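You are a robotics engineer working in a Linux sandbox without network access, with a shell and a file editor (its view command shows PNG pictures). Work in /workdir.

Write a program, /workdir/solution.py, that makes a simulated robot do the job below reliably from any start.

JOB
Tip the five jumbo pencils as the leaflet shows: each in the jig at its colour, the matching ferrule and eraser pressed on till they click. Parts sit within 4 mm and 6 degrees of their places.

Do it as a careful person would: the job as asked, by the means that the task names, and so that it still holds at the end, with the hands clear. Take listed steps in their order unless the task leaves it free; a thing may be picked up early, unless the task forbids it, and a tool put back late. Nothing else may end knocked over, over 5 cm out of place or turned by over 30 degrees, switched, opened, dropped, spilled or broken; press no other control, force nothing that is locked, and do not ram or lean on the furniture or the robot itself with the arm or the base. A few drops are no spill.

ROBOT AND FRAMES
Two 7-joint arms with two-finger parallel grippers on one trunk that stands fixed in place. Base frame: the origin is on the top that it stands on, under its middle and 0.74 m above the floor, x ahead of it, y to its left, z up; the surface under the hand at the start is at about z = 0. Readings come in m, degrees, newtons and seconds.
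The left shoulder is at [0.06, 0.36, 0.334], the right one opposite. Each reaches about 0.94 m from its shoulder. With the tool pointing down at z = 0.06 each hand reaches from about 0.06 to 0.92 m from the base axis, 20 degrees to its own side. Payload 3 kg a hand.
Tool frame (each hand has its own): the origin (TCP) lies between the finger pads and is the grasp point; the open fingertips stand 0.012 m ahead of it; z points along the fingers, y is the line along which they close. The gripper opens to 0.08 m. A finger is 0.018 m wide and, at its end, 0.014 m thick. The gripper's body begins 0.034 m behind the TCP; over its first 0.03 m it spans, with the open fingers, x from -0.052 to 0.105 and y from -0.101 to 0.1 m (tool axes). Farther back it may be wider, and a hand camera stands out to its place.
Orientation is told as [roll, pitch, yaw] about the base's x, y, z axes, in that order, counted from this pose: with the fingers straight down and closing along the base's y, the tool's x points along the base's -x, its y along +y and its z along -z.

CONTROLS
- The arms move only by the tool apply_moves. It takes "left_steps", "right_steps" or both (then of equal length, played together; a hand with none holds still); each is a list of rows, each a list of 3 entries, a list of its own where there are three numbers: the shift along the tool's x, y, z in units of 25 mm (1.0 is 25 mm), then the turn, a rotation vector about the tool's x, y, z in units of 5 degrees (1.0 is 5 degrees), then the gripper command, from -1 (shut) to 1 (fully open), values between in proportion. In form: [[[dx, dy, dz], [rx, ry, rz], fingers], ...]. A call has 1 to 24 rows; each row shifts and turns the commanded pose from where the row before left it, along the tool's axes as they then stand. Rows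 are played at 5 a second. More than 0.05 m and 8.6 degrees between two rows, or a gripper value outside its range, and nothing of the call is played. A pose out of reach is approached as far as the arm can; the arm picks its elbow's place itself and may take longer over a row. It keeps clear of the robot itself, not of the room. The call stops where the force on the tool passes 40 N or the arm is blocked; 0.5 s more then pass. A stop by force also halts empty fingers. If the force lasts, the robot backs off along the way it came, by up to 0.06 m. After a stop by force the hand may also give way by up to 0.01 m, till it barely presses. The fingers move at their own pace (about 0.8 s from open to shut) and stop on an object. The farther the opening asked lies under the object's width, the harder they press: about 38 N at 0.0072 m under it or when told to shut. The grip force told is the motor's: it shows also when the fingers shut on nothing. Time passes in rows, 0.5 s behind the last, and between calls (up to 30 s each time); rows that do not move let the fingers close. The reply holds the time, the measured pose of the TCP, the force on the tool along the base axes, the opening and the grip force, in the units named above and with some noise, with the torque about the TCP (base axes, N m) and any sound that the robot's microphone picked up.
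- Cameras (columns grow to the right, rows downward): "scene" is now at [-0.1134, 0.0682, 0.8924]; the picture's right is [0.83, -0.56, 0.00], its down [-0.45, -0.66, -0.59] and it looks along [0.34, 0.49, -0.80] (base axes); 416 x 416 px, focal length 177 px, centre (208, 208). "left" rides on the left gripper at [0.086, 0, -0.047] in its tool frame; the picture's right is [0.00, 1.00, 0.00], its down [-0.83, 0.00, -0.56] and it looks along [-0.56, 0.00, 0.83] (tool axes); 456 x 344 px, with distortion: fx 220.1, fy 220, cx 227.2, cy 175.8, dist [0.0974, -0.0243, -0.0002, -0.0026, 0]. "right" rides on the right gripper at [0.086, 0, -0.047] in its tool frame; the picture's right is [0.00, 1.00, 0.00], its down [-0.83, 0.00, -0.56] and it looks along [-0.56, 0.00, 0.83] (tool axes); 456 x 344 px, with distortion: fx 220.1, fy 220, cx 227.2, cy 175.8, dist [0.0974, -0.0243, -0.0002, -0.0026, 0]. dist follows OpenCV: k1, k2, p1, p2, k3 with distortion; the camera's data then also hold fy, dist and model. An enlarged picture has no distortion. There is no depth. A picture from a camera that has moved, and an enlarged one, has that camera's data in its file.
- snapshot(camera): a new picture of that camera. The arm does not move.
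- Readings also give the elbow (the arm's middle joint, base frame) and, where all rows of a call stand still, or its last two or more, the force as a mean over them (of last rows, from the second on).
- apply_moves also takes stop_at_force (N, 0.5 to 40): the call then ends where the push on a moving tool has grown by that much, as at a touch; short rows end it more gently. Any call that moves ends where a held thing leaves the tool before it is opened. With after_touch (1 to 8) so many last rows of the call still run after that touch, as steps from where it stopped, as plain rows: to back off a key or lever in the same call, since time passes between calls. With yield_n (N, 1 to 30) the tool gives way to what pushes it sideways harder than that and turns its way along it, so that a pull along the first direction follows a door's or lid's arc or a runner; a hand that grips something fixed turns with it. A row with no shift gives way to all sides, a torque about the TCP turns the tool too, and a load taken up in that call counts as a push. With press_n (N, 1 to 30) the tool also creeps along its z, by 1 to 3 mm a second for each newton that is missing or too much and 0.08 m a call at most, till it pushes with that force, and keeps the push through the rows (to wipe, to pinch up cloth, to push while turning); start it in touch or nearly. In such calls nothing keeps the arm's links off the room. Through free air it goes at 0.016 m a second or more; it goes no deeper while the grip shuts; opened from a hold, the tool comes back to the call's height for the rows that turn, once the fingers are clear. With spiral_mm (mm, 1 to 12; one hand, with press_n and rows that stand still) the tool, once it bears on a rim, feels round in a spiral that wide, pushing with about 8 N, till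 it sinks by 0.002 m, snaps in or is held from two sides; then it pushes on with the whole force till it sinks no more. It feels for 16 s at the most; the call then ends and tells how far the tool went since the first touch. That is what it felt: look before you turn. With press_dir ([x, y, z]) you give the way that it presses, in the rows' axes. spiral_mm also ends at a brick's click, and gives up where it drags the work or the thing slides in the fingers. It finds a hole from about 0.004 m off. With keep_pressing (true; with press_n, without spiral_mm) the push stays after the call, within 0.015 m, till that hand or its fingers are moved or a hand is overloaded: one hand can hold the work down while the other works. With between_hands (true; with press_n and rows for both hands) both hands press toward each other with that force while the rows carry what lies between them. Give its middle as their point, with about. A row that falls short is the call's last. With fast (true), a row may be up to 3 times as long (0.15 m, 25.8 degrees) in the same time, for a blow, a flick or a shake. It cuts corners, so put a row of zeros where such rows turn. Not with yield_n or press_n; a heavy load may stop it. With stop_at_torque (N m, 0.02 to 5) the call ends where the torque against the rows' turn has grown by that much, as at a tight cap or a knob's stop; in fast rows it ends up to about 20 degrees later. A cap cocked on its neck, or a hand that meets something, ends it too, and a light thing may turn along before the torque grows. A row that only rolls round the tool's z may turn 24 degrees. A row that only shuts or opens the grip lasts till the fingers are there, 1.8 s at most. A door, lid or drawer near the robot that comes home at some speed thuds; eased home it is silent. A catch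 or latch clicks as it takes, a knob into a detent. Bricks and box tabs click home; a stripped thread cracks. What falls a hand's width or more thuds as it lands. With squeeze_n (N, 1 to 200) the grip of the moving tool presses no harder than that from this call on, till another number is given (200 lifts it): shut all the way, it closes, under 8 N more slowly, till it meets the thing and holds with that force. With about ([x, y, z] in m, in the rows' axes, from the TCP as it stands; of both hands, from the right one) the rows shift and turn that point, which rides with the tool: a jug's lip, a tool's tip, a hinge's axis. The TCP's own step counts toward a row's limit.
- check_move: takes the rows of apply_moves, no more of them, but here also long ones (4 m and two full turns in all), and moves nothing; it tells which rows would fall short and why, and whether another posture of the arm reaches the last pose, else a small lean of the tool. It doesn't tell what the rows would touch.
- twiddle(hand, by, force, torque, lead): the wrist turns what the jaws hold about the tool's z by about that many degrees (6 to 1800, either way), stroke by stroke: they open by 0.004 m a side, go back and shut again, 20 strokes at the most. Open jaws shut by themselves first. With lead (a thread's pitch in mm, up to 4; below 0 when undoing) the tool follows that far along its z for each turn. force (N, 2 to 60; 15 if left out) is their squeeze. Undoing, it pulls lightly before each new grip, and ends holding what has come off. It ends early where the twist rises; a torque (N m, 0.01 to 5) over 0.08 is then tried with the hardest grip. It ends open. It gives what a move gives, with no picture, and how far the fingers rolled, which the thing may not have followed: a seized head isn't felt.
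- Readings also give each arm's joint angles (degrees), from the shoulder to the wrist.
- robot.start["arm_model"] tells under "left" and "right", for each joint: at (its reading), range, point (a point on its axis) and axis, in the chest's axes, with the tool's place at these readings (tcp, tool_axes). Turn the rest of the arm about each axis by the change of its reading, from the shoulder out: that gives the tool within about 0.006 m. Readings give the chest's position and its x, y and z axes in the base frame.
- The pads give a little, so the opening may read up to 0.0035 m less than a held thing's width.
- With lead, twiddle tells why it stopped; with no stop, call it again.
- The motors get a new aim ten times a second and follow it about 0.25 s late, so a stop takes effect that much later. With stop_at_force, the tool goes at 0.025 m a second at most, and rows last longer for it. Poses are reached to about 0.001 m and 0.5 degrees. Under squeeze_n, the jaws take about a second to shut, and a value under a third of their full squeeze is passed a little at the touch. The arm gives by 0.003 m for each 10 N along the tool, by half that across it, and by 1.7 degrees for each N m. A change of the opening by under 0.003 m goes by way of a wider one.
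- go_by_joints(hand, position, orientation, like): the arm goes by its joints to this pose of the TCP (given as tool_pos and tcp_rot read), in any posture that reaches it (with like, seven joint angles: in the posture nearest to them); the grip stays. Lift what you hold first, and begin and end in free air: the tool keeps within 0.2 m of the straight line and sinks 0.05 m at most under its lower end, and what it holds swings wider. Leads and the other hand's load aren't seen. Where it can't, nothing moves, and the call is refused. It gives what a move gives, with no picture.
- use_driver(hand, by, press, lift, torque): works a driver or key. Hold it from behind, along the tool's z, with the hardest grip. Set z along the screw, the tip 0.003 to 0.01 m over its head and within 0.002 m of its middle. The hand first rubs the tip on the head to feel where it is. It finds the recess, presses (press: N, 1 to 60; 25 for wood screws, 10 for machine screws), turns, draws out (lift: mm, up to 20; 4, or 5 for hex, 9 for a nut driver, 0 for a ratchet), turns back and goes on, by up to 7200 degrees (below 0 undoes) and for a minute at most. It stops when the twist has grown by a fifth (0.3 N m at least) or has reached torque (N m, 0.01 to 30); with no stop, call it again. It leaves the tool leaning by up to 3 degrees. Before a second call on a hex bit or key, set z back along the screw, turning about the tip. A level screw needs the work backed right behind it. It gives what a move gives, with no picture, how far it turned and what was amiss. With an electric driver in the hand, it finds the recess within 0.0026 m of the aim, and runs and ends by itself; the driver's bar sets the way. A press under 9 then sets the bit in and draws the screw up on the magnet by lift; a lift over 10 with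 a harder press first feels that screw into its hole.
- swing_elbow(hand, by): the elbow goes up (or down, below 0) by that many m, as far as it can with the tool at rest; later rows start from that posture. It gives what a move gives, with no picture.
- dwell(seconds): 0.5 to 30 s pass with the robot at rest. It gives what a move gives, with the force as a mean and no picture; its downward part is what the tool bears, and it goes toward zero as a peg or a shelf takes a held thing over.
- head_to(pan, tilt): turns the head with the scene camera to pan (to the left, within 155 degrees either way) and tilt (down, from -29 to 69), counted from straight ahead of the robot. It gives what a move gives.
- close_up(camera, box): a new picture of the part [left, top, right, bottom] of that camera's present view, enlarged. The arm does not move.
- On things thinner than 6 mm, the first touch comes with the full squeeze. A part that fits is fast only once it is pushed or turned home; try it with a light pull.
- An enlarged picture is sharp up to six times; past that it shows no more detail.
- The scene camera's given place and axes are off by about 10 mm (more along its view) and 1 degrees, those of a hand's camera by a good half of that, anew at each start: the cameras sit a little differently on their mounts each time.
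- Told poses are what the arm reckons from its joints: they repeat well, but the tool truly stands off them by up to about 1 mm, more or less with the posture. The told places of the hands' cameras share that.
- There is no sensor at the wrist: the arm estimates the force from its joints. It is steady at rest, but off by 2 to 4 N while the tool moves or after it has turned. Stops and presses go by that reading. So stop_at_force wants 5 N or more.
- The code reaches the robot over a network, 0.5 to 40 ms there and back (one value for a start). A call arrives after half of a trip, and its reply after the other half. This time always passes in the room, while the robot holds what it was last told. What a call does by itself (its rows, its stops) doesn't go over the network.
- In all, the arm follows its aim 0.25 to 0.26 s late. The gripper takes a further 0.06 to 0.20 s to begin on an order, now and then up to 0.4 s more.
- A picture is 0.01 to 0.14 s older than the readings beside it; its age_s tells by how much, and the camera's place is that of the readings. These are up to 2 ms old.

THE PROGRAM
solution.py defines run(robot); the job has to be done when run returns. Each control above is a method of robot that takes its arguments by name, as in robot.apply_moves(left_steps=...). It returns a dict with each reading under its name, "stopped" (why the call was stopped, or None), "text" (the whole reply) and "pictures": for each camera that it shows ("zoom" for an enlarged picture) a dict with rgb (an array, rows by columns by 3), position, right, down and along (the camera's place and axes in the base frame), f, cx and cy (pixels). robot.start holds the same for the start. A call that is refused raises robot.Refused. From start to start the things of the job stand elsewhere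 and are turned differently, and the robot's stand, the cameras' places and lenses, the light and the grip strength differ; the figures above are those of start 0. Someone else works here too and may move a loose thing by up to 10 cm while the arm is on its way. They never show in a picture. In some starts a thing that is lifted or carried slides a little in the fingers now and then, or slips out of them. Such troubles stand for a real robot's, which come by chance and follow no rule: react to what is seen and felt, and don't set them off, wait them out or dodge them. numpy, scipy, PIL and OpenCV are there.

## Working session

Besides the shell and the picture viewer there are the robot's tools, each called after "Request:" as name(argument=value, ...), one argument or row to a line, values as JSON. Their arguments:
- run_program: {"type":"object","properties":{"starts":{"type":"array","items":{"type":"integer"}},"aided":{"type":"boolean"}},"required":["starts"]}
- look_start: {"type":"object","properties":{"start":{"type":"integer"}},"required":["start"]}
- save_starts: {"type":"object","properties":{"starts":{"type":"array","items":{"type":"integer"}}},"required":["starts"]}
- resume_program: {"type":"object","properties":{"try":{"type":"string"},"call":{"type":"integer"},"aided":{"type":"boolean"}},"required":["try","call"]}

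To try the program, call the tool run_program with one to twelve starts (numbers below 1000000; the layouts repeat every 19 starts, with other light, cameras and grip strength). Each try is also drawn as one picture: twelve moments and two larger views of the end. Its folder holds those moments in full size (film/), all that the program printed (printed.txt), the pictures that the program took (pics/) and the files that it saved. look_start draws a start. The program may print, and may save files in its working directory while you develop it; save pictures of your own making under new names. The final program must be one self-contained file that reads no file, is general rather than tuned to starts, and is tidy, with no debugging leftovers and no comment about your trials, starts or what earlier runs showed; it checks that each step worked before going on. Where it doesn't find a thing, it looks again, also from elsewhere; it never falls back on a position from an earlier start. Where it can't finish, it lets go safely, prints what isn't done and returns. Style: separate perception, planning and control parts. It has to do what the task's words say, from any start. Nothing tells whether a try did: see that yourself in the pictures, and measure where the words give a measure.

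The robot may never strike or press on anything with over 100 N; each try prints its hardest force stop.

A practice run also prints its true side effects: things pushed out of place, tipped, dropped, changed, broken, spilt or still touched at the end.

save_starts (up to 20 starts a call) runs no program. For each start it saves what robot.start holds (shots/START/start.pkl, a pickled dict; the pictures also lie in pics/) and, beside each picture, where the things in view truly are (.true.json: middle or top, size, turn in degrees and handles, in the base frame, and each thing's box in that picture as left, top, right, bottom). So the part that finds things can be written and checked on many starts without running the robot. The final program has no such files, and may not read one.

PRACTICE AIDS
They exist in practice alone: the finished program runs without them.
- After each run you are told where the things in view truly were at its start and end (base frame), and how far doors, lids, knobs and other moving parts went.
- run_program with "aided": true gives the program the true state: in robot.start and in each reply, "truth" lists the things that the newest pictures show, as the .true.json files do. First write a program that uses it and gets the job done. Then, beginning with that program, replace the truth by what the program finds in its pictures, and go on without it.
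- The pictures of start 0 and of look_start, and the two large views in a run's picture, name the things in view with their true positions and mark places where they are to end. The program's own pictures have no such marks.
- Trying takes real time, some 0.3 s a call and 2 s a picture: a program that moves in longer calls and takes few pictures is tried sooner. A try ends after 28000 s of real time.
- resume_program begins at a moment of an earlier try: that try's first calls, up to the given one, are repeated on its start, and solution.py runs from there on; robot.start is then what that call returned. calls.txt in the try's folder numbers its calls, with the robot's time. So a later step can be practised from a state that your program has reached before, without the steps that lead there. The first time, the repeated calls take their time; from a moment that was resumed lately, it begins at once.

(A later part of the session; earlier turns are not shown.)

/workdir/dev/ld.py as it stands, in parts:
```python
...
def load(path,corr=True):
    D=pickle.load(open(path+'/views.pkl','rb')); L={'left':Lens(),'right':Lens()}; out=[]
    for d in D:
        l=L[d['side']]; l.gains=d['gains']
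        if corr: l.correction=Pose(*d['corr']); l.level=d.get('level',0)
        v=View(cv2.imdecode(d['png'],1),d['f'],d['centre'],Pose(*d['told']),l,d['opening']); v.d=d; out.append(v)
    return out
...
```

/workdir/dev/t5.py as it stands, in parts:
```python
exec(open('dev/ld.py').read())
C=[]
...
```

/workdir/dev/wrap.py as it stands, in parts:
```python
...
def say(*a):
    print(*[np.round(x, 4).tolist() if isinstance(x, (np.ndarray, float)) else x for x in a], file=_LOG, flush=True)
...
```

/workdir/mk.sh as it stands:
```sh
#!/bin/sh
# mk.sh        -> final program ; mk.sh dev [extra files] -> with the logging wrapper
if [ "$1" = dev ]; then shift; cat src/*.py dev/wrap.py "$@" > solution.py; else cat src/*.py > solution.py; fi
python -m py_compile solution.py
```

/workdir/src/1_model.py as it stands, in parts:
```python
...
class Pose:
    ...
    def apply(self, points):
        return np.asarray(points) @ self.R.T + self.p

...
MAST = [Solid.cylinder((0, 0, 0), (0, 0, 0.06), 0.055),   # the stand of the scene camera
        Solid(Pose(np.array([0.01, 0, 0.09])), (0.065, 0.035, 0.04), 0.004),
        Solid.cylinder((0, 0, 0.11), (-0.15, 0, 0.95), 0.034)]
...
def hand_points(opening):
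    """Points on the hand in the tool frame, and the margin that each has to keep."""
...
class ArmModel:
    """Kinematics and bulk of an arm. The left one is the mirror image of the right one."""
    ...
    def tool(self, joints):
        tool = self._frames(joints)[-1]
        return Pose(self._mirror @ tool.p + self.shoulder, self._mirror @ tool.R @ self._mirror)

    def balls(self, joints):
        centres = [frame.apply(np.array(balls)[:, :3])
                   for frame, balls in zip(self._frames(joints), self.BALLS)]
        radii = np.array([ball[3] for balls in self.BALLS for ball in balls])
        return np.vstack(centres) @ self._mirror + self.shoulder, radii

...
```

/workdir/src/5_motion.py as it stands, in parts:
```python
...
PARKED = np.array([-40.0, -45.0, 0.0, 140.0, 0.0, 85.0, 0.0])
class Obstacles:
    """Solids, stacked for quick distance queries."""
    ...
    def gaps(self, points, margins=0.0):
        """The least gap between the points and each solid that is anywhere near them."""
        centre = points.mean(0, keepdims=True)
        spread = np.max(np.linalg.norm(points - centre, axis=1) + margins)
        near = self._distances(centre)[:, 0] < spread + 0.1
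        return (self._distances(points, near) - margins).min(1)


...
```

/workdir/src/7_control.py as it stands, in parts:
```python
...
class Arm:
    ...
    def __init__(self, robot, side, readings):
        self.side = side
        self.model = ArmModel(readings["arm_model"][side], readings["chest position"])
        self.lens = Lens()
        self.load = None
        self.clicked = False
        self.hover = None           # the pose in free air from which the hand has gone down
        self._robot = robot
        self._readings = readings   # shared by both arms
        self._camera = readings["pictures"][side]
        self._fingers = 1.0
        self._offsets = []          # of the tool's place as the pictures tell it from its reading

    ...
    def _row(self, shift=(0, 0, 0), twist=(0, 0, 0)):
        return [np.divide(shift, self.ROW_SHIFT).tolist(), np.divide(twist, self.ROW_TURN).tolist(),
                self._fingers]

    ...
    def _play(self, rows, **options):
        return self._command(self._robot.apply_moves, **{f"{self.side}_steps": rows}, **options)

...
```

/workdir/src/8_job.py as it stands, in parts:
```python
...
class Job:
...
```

View /workdir/pics/m.png

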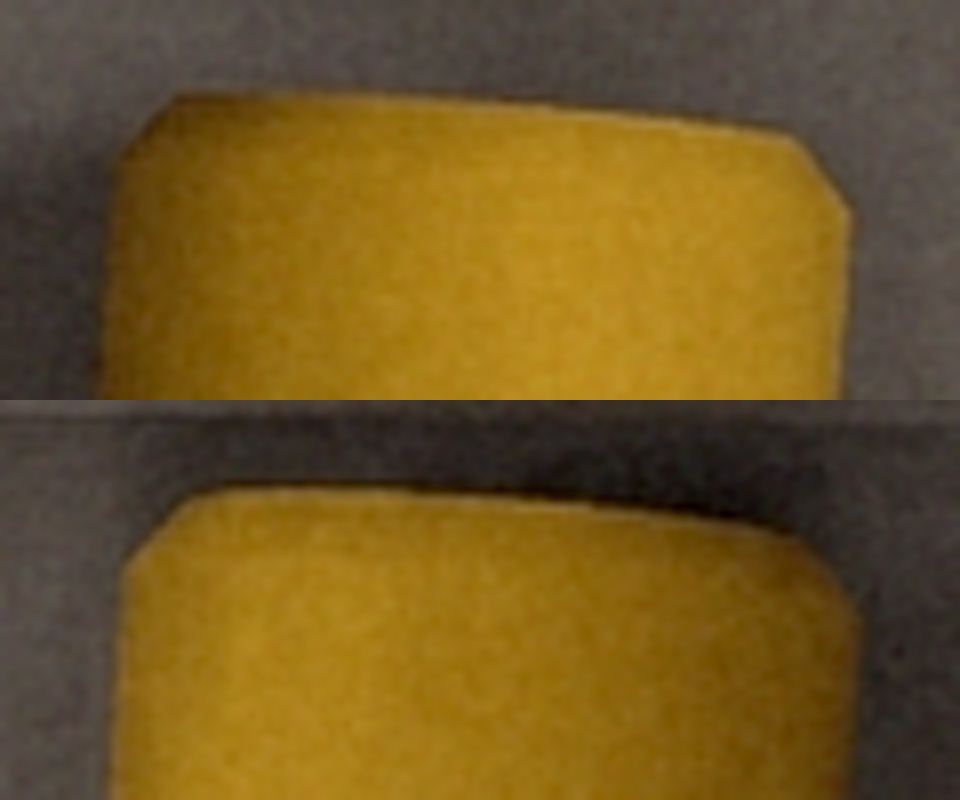

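Request:
run_program(
  starts=[0],
  aided=true,
)

```text
start 0: the program ran to its end; ended at 22 s after 12 calls; force stops 0; side effects: none; picture: runs/019_start0/film.png
truly, at the start (base frame, m): jumbo pencil middle [0.213, 0.697, 0.077], turned -83.0 degrees; jumbo pencil middle [0.088, 0.681, 0.077], turned -58.0 degrees; jumbo pencil middle [0.255, 0.702, 0.077], turned -33.0 degrees; jumbo pencil middle [0.13, 0.686, 0.077], turned -8.0 degrees; jumbo pencil middle [0.171, 0.692, 0.077], turned 17.0 degrees; eraser plug middle [0.275, 0.323, 0.011], turned -91.0 degrees; ferrule middle [0.376, 0.428, 0.009], turned -179.0 degrees; eraser plug middle [0.427, 0.467, 0.011], turned -176.0 degrees; eraser plug middle [0.225, 0.453, 0.011], turned 116.0 degrees; leaflet middle [0.609, -0.12, 0.133], turned -90.0 degrees; rusty cutter middle [0.39, 0.02, 0.021], turned -90.0 degrees; rusty cutter middle [0.39, 0.08, 0.021], turned -90.0 degrees; jumbo pencil block middle [0.171, 0.692, 0.016], turned -83.0 degrees; new cutter middle [0.27, 0.02, 0.033], turned -90.0 degrees; cutter board middle [0.27, 0.05, 0.012], turned -90.0 degrees; bell housing middle [0.4, -0.27, 0.034], turned -90.0 degrees
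truly, at the end (base frame, m): jumbo pencil middle [0.213, 0.697, 0.077], turned -83.0 degrees; jumbo pencil middle [0.088, 0.681, 0.077], turned -58.0 degrees; jumbo pencil middle [0.255, 0.702, 0.077], turned -33.0 degrees; jumbo pencil middle [0.13, 0.686, 0.077], turned -8.0 degrees; jumbo pencil middle [0.171, 0.692, 0.077], turned 17.0 degrees; ferrule middle [0.242, 0.165, 0.009], turned 61.0 degrees; eraser plug middle [0.275, 0.323, 0.011], turned -91.0 degrees; ferrule middle [0.376, 0.428, 0.009], turned -179.0 degrees; eraser plug middle [0.427, 0.467, 0.011], turned -176.0 degrees; ferrule middle [0.305, 0.267, 0.017], turned -90.0 degrees; eraser plug middle [0.225, 0.453, 0.011], turned 116.0 degrees; ferrule middle [0.131, 0.239, 0.009], turned 88.0 degrees; eraser plug middle [0.179, 0.128, 0.011], turned 52.0 degrees; ferrule middle [0.328, 0.175, 0.007], turned 179.0 degrees; eraser plug middle [0.324, 0.15, 0.011], turned -66.0 degrees; new cutter middle [0.27, 0.08, 0.033], turned -90.0 degrees
CRASH ^^^^^^^^^^^^^^^^^^^^^^^^^^^^^^
  File "solution.py", line 1490, in travel
    mover.follow(room.route(mover.joints, goal))
                 ~~~~~~~~~~^^^^^^^^^^^^^^^^^^^^
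  File "solution.py", line 1042, in route
    raise Mishap("no free way for the arm")
<run_path>.Mishap: no free way for the arm
```

```bash
cd /workdir && for r in 38 39 40 42 46 51; do echo == $r; grep HELD runs/016_start$r/o.txt | python -c "
import sys,re,numpy as np
for l in sys.stdin:
    m=np.array(eval(re.search(r'moved (\[.*?\])',l).group(1)))
    if np.linalg.norm(m)>1.0: print(l.strip().replace(', ',',')[:150])
"; done; grep -h 'REFUSED\|check' runs/016_start*/o.txt | cut -c1-420
```

```text
== 38
fit v104 n1 purple ferrule HELD match 0.93 moved [1.7,-0.0,1.3] err [-2.6,0.1,0.5] tilt 0.4/179 | guess err [-2.5,0.1,2.6] tilt 0.2/179
== 39
fit v31 n1 blue pencil HELD match 0.90 moved [-0.0,0.9,0.5] err [-1.1,1.4,-0.0] tilt 0.8/1 | guess err [-1.3,0.5,0.4] tilt 0.2/1
fit v35 n1 purple pencil HELD match 0.89 moved [-2.0,0.0,-0.3] err [-0.8,0.2,0.1] tilt 1.4/1 | guess err [0.9,0.1,-0.2] tilt 0.1/1
== 40
fit v27 n1 yellow pencil HELD match 0.88 moved [4.8,0.3,-1.2] err [-0.6,-0.4,-1.4] tilt 0.4/0 | guess err [-4.6,-0.7,-0.5] tilt 3.8/0
fit v39 n1 blue pencil HELD match 0.85 moved [-1.4,-0.3,0.4] err [-0.3,-0.7,-0.7] tilt 0.5/0 | guess err [0.8,-0.5,-0.7] tilt 0.8/0
fit v46 n1 purple pencil HELD match 0.88 moved [-0.7,0.7,-0.6] err [-1.6,1.1,0.5] tilt 0.5/0 | guess err [-0.7,0.4,0.0] tilt 0.3/0
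fit v67 n1 green ferrule HELD match 0.90 moved [-1.2,0.3,-2.0] err [-2.1,1.5,-1.3] tilt 1.2/0 | guess err [-0.0,1.2,-1.8] tilt 0.2/0
== 42
fit v18 n1 yellow pencil HELD match 0.43 moved [0.7,1.6,0.3] err [-0.3,1.7,0.4] tilt 0.4/0 | guess err [-0.9,0.1,0.7] tilt 0.1/0
fit v19 n1 yellow pencil HELD match 0.69 moved [-1.3,0.1,-0.5] err [-1.8,0.2,1.1] tilt 0.5/1 | guess err [-0.6,0.1,0.6] tilt 0.1/1
fit v23 n1 green pencil HELD match 0.86 moved [-1.2,-0.2,-0.5] err [-0.7,-0.2,0.1] tilt 1.1/1 | guess err [0.3,-0.0,-0.1] tilt 0.4/1
fit v24 n1 green pencil HELD match 0.38 moved [0.6,1.3,0.1] err [0.4,1.0,0.3] tilt 1.0/1 | guess err [0.1,-0.4,0.2] tilt 0.1/1
fit v53 n1 blue pencil HELD match 0.62 moved [1.5,1.2,-0.2] err [0.3,1.0,-0.4] tilt 0.4/1 | guess err [-0.9,-0.2,-0.3] tilt 1.0/1
fit v55 n1 blue pencil HELD match 0.75 moved [-0.7,0.4,-0.7] err [-1.0,0.6,0.4] tilt 0.7/1 | guess err [-0.3,0.1,-0.4] tilt 0.2/1
== 46
fit v17 n1 yellow pencil HELD match 0.83 moved [-1.1,-0.1,-0.2] err [-1.0,0.2,-0.2] tilt 0.3/0 | guess err [-0.1,0.3,-0.3] tilt 0.8/0
fit v18 n1 yellow pencil HELD match 0.68 moved [0.8,1.0,0.3] err [1.4,0.9,-0.7] tilt 0.7/1 | guess err [0.7,-0.1,-0.6] tilt 0.1/1
fit v24 n1 green pencil HELD match 0.65 moved [0.5,-1.0,0.1] err [-2.0,-1.4,-0.1] tilt 0.7/0 | guess err [-2.3,-0.3,-0.2] tilt 0.2/0
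fit v115 n1 purple eraser HELD match 0.64 moved [2.9,0.7,3.7] err [4.7,0.1,-2.0] tilt 2.9/2 | guess err [0.3,-0.6,-1.6] tilt 0.1/2
fit v117 n1 purple eraser HELD match 0.63 moved [3.0,-0.2,3.4] err [9.2,-1.1,-2.6] tilt 2.7/3 | guess err [5.0,-0.8,-2.3] tilt 0.2/3
== 51
fit v53 n1 yellow pencil HELD match 0.77 moved [-0.9,-1.0,0.2] err [-1.6,-0.6,-0.2] tilt 0.1/0 | guess err [-0.8,0.3,-0.4] tilt 0.4/0
   #324 go_by_joints REFUSED it found no way there; nothing moved {'hand': 'right', 'like': [24.140384602303556, -15.694689392294265, 54.65747338012778, 134.84833494625286, 7.430652641699737, 45.12492114248238, -146.0], 'position': [0.1625027710596034, 0.1409790918177879, 0.31112274172927534], 'orientation': [-2.5444437451708134e-14, 12.000000000000018, -140.00000000000006]}
   #472 go_by_joints REFUSED it found no way there; nothing moved {'hand': 'right', 'like': [41.29433655056624, -11.41474565697385, 38.158932955850474, 134.89734809354582, -0.8106476359703265, 44.81392147305016, 40.0], 'position': [0.16247151966499598, 0.1412132790148748, 0.311122741729275], 'orientation': [1.90833280887811e-14, -11.999999999999941, 39.99999999999999]}
   check right hand would fall short: row 1, 2, 3, 4, 5, 6, 7, 8 (row 1: the arm would meet the other arm; short by 0.01 m and 0.0 degrees; another posture of the arm reaches the last pose)
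   #498 go_by_joints REFUSED it found no way there; nothing moved {'hand': 'right', 'like': [54.91483654327101, 2.5677050845660006, 22.11091512058016, 128.15505861629936, 32.41545638853938, 42.36199775865475, -86.0], 'position': [0.14627482859833718, 0.19639770839566528, 0.2744131675585032], 'orientation': [7.378886860995359e-13, -24.999999999999957, 139.99999999999983]}
   check left hand would fall short: row 3, 4, 5, 6 (row 3: the arm would meet the robot's body; short by 0.01 m and 0.0 degrees; no clear posture reaches the last pose from here; it does with the tool turned by [-15.0, 0.0, 0.0] degrees about the base axes)
```

```bash
cd /workdir && cat > dev/t10.py <<'EOF'
exec(open('dev/ld.py').read())
import re
S=pickle.load(open('shots/0/start.pkl','rb'))
M={s[0]:ArmModel(S['arm_model'][s],S['chest position']) for s in('left','right')}
rows=[]
for f in sorted(glob.glob('runs/%s_start*/o.txt'%sys.argv[1])):
    last={'l':PARKED,'r':PARKED}
    for l in open(f):
        m=re.match(r'\s+#(\d+) (\w\w) ([lr]) .*? q (\[.*?\])',l); tag='ok'
        if m: h=m.group(3); q=np.array(eval(m.group(4)),float); last[h]=q; n=m.group(1)
        elif 'REFUSED' in l and 'like' in l: d=eval(l[l.index('{'):]); h=d['hand'][0]; q=np.array(d['like']); tag='REFUSED'
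        elif 'would meet' in l: tag=l[l.index('would meet'):][10:26]
        else: continue
        me,ot=M[h],M['l' if h=='r' else 'r']; c,r=me.balls(q); pts,mg=hand_points(0.026); hand=(me.tool(q).apply(pts),mg); ob=ot.balls(last['l' if h=='r' else 'r'])
        D=np.linalg.norm(c[9:,None]-ob[0],axis=2)-r[9:,None]-ob[1]; i,j=np.unravel_index(D.argmin(),D.shape)
        H=np.linalg.norm(hand[0][:,None]-ob[0],axis=2)-mg[:,None]-ob[1]
        O=Obstacles(MAST)
        rows.append((min(D.min(),H.min()),f[9:16],n,h,tag,'limb %.3f (%d,%d) hand %.3f (%d) mast %.3f %.3f'%(D.min(),i+9,j,H.min(),H.min(0).argmin(),O.gaps(c[9:],r[9:]).min(initial=1),O.gaps(*hand).min(initial=1)),me.tool(q).p.round(3)))
rows.sort(key=lambda r:r[0])
for r in rows[:25]+[r for r in rows[25:] if r[4]!='ok']: print(*r[1:])
EOF
python dev/t10.py 016
```

```text
start51 652 l ok limb 0.036 (29,5) hand 0.012 (7) mast 0.096 1.000 [ 0.189 -0.269  0.158]
start51 653 l ok limb 0.036 (29,5) hand 0.012 (7) mast 0.096 1.000 [ 0.189 -0.269  0.158]
start51 653 l  the robot's bod limb 0.036 (29,5) hand 0.012 (7) mast 0.096 1.000 [ 0.189 -0.269  0.158]
start51 655 l ok limb 0.036 (29,5) hand 0.012 (7) mast 0.096 1.000 [ 0.189 -0.269  0.158]
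start38 677 r ok limb 0.046 (28,5) hand 0.014 (5) mast 0.097 0.101 [0.129 0.243 0.117]
start38 678 r ok limb 0.047 (28,5) hand 0.015 (5) mast 0.099 0.101 [0.129 0.243 0.117]
start38 687 r ok limb 0.047 (28,5) hand 0.015 (5) mast 0.099 0.101 [0.129 0.243 0.117]
start40 317 r ok limb 0.028 (20,5) hand 0.017 (5) mast 0.179 1.000 [0.192 0.266 0.158]
start42 931 l ok limb 0.048 (28,5) hand 0.018 (5) mast 0.101 0.121 [ 0.184 -0.227  0.139]
start42 738 l ok limb 0.055 (28,5) hand 0.018 (5) mast 0.101 0.093 [ 0.134 -0.228  0.129]
start40 324 r ok limb 0.038 (20,5) hand 0.019 (5) mast 0.203 1.000 [0.196 0.261 0.157]
start39 710 l ok limb 0.050 (29,5) hand 0.019 (5) mast 0.029 0.087 [ 0.117 -0.18   0.214]
start39 711 l ok limb 0.049 (29,5) hand 0.019 (5) mast 0.029 0.088 [ 0.118 -0.183  0.216]
start40 160 r ok limb 0.081 (28,5) hand 0.019 (5) mast 0.154 1.000 [0.23  0.098 0.296]
start40 161 r ok limb 0.081 (28,5) hand 0.019 (5) mast 0.154 1.000 [0.23  0.098 0.296]
start42 640 l ok limb 0.046 (20,5) hand 0.019 (5) mast 0.196 1.000 [ 0.261 -0.285  0.207]
start38 166 r ok limb 0.067 (20,5) hand 0.020 (5) mast 0.143 1.000 [0.286 0.348 0.279]
start38 167 r ok limb 0.067 (20,5) hand 0.020 (5) mast 0.143 1.000 [0.286 0.348 0.279]
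start42 446 r ok limb 0.113 (29,5) hand 0.021 (5) mast 0.168 1.000 [0.192 0.169 0.316]
start38 160 r ok limb 0.063 (20,5) hand 0.021 (5) mast 0.155 1.000 [0.256 0.387 0.372]
start38 161 r ok limb 0.063 (20,5) hand 0.021 (5) mast 0.155 1.000 [0.256 0.387 0.372]
start42 471 r REFUSED limb 0.088 (26,12) hand 0.022 (5) mast 0.028 0.087 [0.163 0.141 0.311]
start42 857 l ok limb 0.064 (29,5) hand 0.022 (5) mast 0.059 0.117 [ 0.159 -0.148  0.212]
start46 599 l ok limb 0.047 (29,5) hand 0.022 (9) mast 0.046 0.105 [ 0.107 -0.135  0.217]
start42 323 r REFUSED limb 0.088 (26,12) hand 0.022 (5) mast 0.017 0.118 [0.163 0.141 0.311]
start51 497 r REFUSED limb 0.076 (29,5) hand 0.027 (5) mast 0.103 0.129 [0.146 0.196 0.275]
start51 290 r  the other arm;  limb 0.089 (29,5) hand 0.035 (5) mast 0.020 0.109 [0.142 0.194 0.309]
```

```bash
cd /workdir && cat > dev/e8.py <<'EOF'
def _real_run(robot):
    job = Job(robot); arm = job.arms[1]; arm.lens.gains = np.ones(3)
    rng = np.random.default_rng(0)
    c = arm.tool
    def play(tag, shift, twist, n=2, **kw):
        nonlocal c
        m0 = arm.tool; b = m0
        rows = [arm._row(np.array(shift) / n, np.array(twist) / n)] * n
        for _ in range(n):
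            d = Pose(np.array(shift) / n, Rotation.from_rotvec(np.array(twist) / n, degrees=True).as_matrix()); c = c @ d; b = b @ d
        arm._play(rows + [arm._row()] * 2, **kw)
        m = arm.tool
        f = lambda a: '%s %s' % (np.round((m.p - a.p) * 1000, 1).tolist(), Rotation.from_matrix(m.R @ a.R.T).as_rotvec(degrees=True).round(1).tolist())
        say('E', tag, 'vs sum', f(c), ' vs last', f(b))
    for k in range(8): play('shift', (0, 0, 0.02 * (-1) ** k), (0, 0, 0))
    for k in range(8): play('both', (0, 0, 0.02 * (-1) ** k), rng.normal(0, .3, 3))
    for k in range(6): play('tiny', rng.normal(0, .0004, 3), (0, 0, 0), 1)
    for k in range(6): play('2mm', (0, 0, 0.002 * (-1) ** k), (0, 0, 0), 1)
    for k in range(6): play('guard', (0, 0, 0.013 * (-1) ** k), (0, 0, 0), 9, stop_at_force=7)
    for k in range(4): play('twist', (0, 0, 0), rng.normal(0, .3, 3), 1)
EOF
./mk.sh dev dev/e8.py
```

```text
(no output)
```

Request:
run_program(
  starts=[0],
  aided=true,
)

```text
start 0: the program ran to its end; ended at 56 s after 38 calls; force stops 0; side effects: none; picture: runs/020_start0/film.png
truly, at the start (base frame, m): jumbo pencil middle [0.213, 0.697, 0.077], turned -83.0 degrees; jumbo pencil middle [0.088, 0.681, 0.077], turned -58.0 degrees; jumbo pencil middle [0.255, 0.702, 0.077], turned -33.0 degrees; jumbo pencil middle [0.13, 0.686, 0.077], turned -8.0 degrees; jumbo pencil middle [0.171, 0.692, 0.077], turned 17.0 degrees; eraser plug middle [0.275, 0.323, 0.011], turned -91.0 degrees; ferrule middle [0.376, 0.428, 0.009], turned -179.0 degrees; eraser plug middle [0.427, 0.467, 0.011], turned -176.0 degrees; eraser plug middle [0.225, 0.453, 0.011], turned 116.0 degrees; leaflet middle [0.609, -0.12, 0.133], turned -90.0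 degrees; rusty cutter middle [0.39, 0.02, 0.021], turned -90.0 degrees; rusty cutter middle [0.39, 0.08, 0.021], turned -90.0 degrees; jumbo pencil block middle [0.171, 0.692, 0.016], turned -83.0 degrees; new cutter middle [0.27, 0.02, 0.033], turned -90.0 degrees; cutter board middle [0.27, 0.05, 0.012], turned -90.0 degrees; bell housing middle [0.4, -0.27, 0.034], turned -90.0 degrees
truly, at the end (base frame, m): jumbo pencil middle [0.213, 0.697, 0.077], turned -83.0 degrees; jumbo pencil middle [0.088, 0.681, 0.077], turned -58.0 degrees; jumbo pencil middle [0.255, 0.702, 0.077], turned -33.0 degrees; jumbo pencil middle [0.13, 0.686, 0.077], turned -8.0 degrees; jumbo pencil middle [0.171, 0.692, 0.077], turned 17.0 degrees; eraser plug middle [0.275, 0.323, 0.011], turned -91.0 degrees; ferrule middle [0.376, 0.428, 0.009], turned -179.0 degrees; eraser plug middle [0.427, 0.467, 0.011], turned -176.0 degrees; eraser plug middle [0.225, 0.453, 0.011], turned 116.0 degrees; leaflet middle [0.609, -0.12, 0.133], turned -90.0 degrees; rusty cutter middle [0.39, 0.02, 0.021], turned -90.0 degrees; rusty cutter middle [0.39, 0.08, 0.021], turned -90.0 degrees; jumbo pencil block middle [0.171, 0.692, 0.016], turned -83.0 degrees; new cutter middle [0.27, 0.02, 0.033], turned -90.0 degrees; cutter board middle [0.27, 0.05, 0.012], turned -90.0 degrees; bell housing middle [0.4, -0.27, 0.034], turned -90.0 degrees
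```

```bash
cd /workdir && grep '^E' runs/020_start0/o.txt | sed 's/, /,/g'
```

```text
E shift vs sum [-0.3,0.3,0.5] [0.0,0.0,0.0]  vs last [-0.3,0.3,0.5] [0.0,0.0,0.0]
E shift vs sum [-0.4,0.0,0.2] [0.0,0.0,0.0]  vs last [-0.1,-0.3,-0.3] [0.0,0.0,0.0]
E shift vs sum [-0.3,0.5,0.2] [0.0,0.0,0.0]  vs last [0.1,0.5,0.0] [0.0,0.0,0.0]
E shift vs sum [-0.6,0.3,-0.4] [0.0,0.0,0.0]  vs last [-0.3,-0.2,-0.6] [0.0,0.0,0.0]
E shift vs sum [-0.3,-0.3,0.2] [0.1,-0.0,-0.0]  vs last [0.3,-0.6,0.6] [0.1,-0.0,-0.0]
E shift vs sum [-0.8,0.0,0.3] [0.0,0.0,0.0]  vs last [-0.5,0.3,0.1] [-0.1,0.0,0.0]
E shift vs sum [-0.3,0.2,0.0] [0.0,0.0,0.0]  vs last [0.5,0.2,-0.3] [0.0,0.0,0.0]
E shift vs sum [-0.8,0.2,0.0] [0.0,0.0,0.0]  vs last [-0.5,0.0,0.0] [0.0,0.0,0.0]
E both vs sum [-0.3,0.7,-0.3] [0.0,0.0,0.2]  vs last [0.5,0.5,-0.3] [0.0,0.0,0.2]
E both vs sum [-0.7,0.3,-0.1] [0.1,0.2,0.3]  vs last [-0.4,-0.4,0.2] [0.0,0.2,0.1]
E both vs sum [-0.3,0.5,-0.3] [0.2,0.1,0.1]  vs last [0.4,0.2,-0.2] [0.1,-0.1,-0.2]
E both vs sum [-0.5,0.0,-0.5] [0.1,0.1,0.1]  vs last [-0.3,-0.5,-0.2] [-0.1,-0.0,0.0]
E both vs sum [-0.4,0.2,0.1] [-0.1,-0.1,-0.3]  vs last [0.2,0.1,0.6] [-0.2,-0.2,-0.4]
E both vs sum [-0.2,0.3,0.1] [0.1,-0.3,0.1]  vs last [0.2,0.1,0.0] [0.2,-0.1,0.4]
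E both vs sum [-0.4,0.4,0.2] [0.1,0.1,0.1]  vs last [-0.3,0.1,0.1] [0.0,0.4,-0.0]
E both vs sum [-0.1,0.2,-0.2] [0.2,-0.1,0.2]  vs last [0.3,-0.3,-0.4] [0.1,-0.2,0.1]
E tiny vs sum [0.3,0.1,-0.5] [0.2,-0.1,0.2]  vs last [0.4,-0.0,-0.3] [0.0,0.0,0.0]
E tiny vs sum [-0.1,0.3,-0.4] [0.2,-0.1,0.2]  vs last [-0.4,0.2,0.1] [0.0,0.0,0.0]
E tiny vs sum [-0.5,0.4,-0.5] [0.2,-0.1,0.2]  vs last [-0.4,0.1,-0.1] [0.0,0.0,0.0]
E tiny vs sum [-0.3,0.3,-0.3] [0.2,-0.1,0.2]  vs last [0.2,-0.1,0.1] [0.0,0.0,0.0]
E tiny vs sum [-0.5,0.3,-0.0] [0.2,-0.1,0.2]  vs last [-0.3,0.0,0.3] [0.0,0.0,0.0]
E tiny vs sum [-0.5,0.1,0.8] [0.2,-0.1,0.2]  vs last [-0.0,-0.2,0.8] [0.0,0.0,0.0]
E 2mm vs sum [-0.5,0.0,0.4] [0.2,-0.1,0.2]  vs last [-0.0,-0.1,-0.4] [0.0,0.0,0.0]
E 2mm vs sum [-0.5,0.0,-0.3] [0.2,-0.1,0.2]  vs last [0.0,0.0,-0.7] [0.0,0.0,0.0]
E 2mm vs sum [-0.4,-0.1,-0.2] [0.2,-0.1,0.2]  vs last [0.1,-0.1,0.1] [0.0,0.0,0.0]
E 2mm vs sum [-0.4,-0.3,-0.1] [0.2,-0.1,0.2]  vs last [0.0,-0.2,0.1] [0.0,0.0,0.0]
E 2mm vs sum [-0.4,-0.2,0.5] [0.2,-0.1,0.2]  vs last [-0.0,0.1,0.6] [0.0,0.0,0.0]
E 2mm vs sum [-0.4,-0.1,0.3] [0.2,-0.1,0.2]  vs last [0.0,0.1,-0.2] [0.0,0.0,0.0]
E guard vs sum [-0.2,-0.1,1.1] [0.2,-0.1,0.2]  vs last [0.2,-0.1,0.8] [0.0,0.0,0.0]
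E guard vs sum [0.2,-0.4,0.6] [0.2,-0.1,0.2]  vs last [0.4,-0.2,-0.5] [0.0,0.0,0.0]
E guard vs sum [0.1,-0.0,0.8] [0.2,-0.1,0.2]  vs last [-0.1,0.3,0.2] [0.0,0.0,0.0]
E guard vs sum [-0.1,-0.2,-0.1] [0.2,-0.1,0.2]  vs last [-0.2,-0.1,-0.9] [0.0,0.0,0.0]
E guard vs sum [0.1,-0.0,0.6] [0.2,-0.1,0.2]  vs last [0.2,0.1,0.7] [0.0,0.0,0.0]
E guard vs sum [0.3,-0.2,-0.2] [0.2,-0.1,0.2]  vs last [0.2,-0.1,-0.8] [0.0,0.0,0.0]
E twist vs sum [-0.1,-0.3,0.3] [0.2,-0.0,0.3]  vs last [-0.4,-0.1,0.5] [0.0,0.1,0.1]
E twist vs sum [0.1,-0.2,0.3] [-0.1,0.3,-0.0]  vs last [0.2,0.1,0.0] [-0.3,0.3,-0.3]
E twist vs sum [0.1,-0.1,0.2] [0.1,0.1,0.1]  vs last [0.0,0.1,-0.1] [0.1,-0.2,0.1]
E twist vs sum [0.1,0.0,0.1] [-0.0,-0.0,-0.0]  vs last [0.0,0.1,-0.1] [-0.1,-0.1,-0.1]
END real 32 cpu 1 sim 55.8
```

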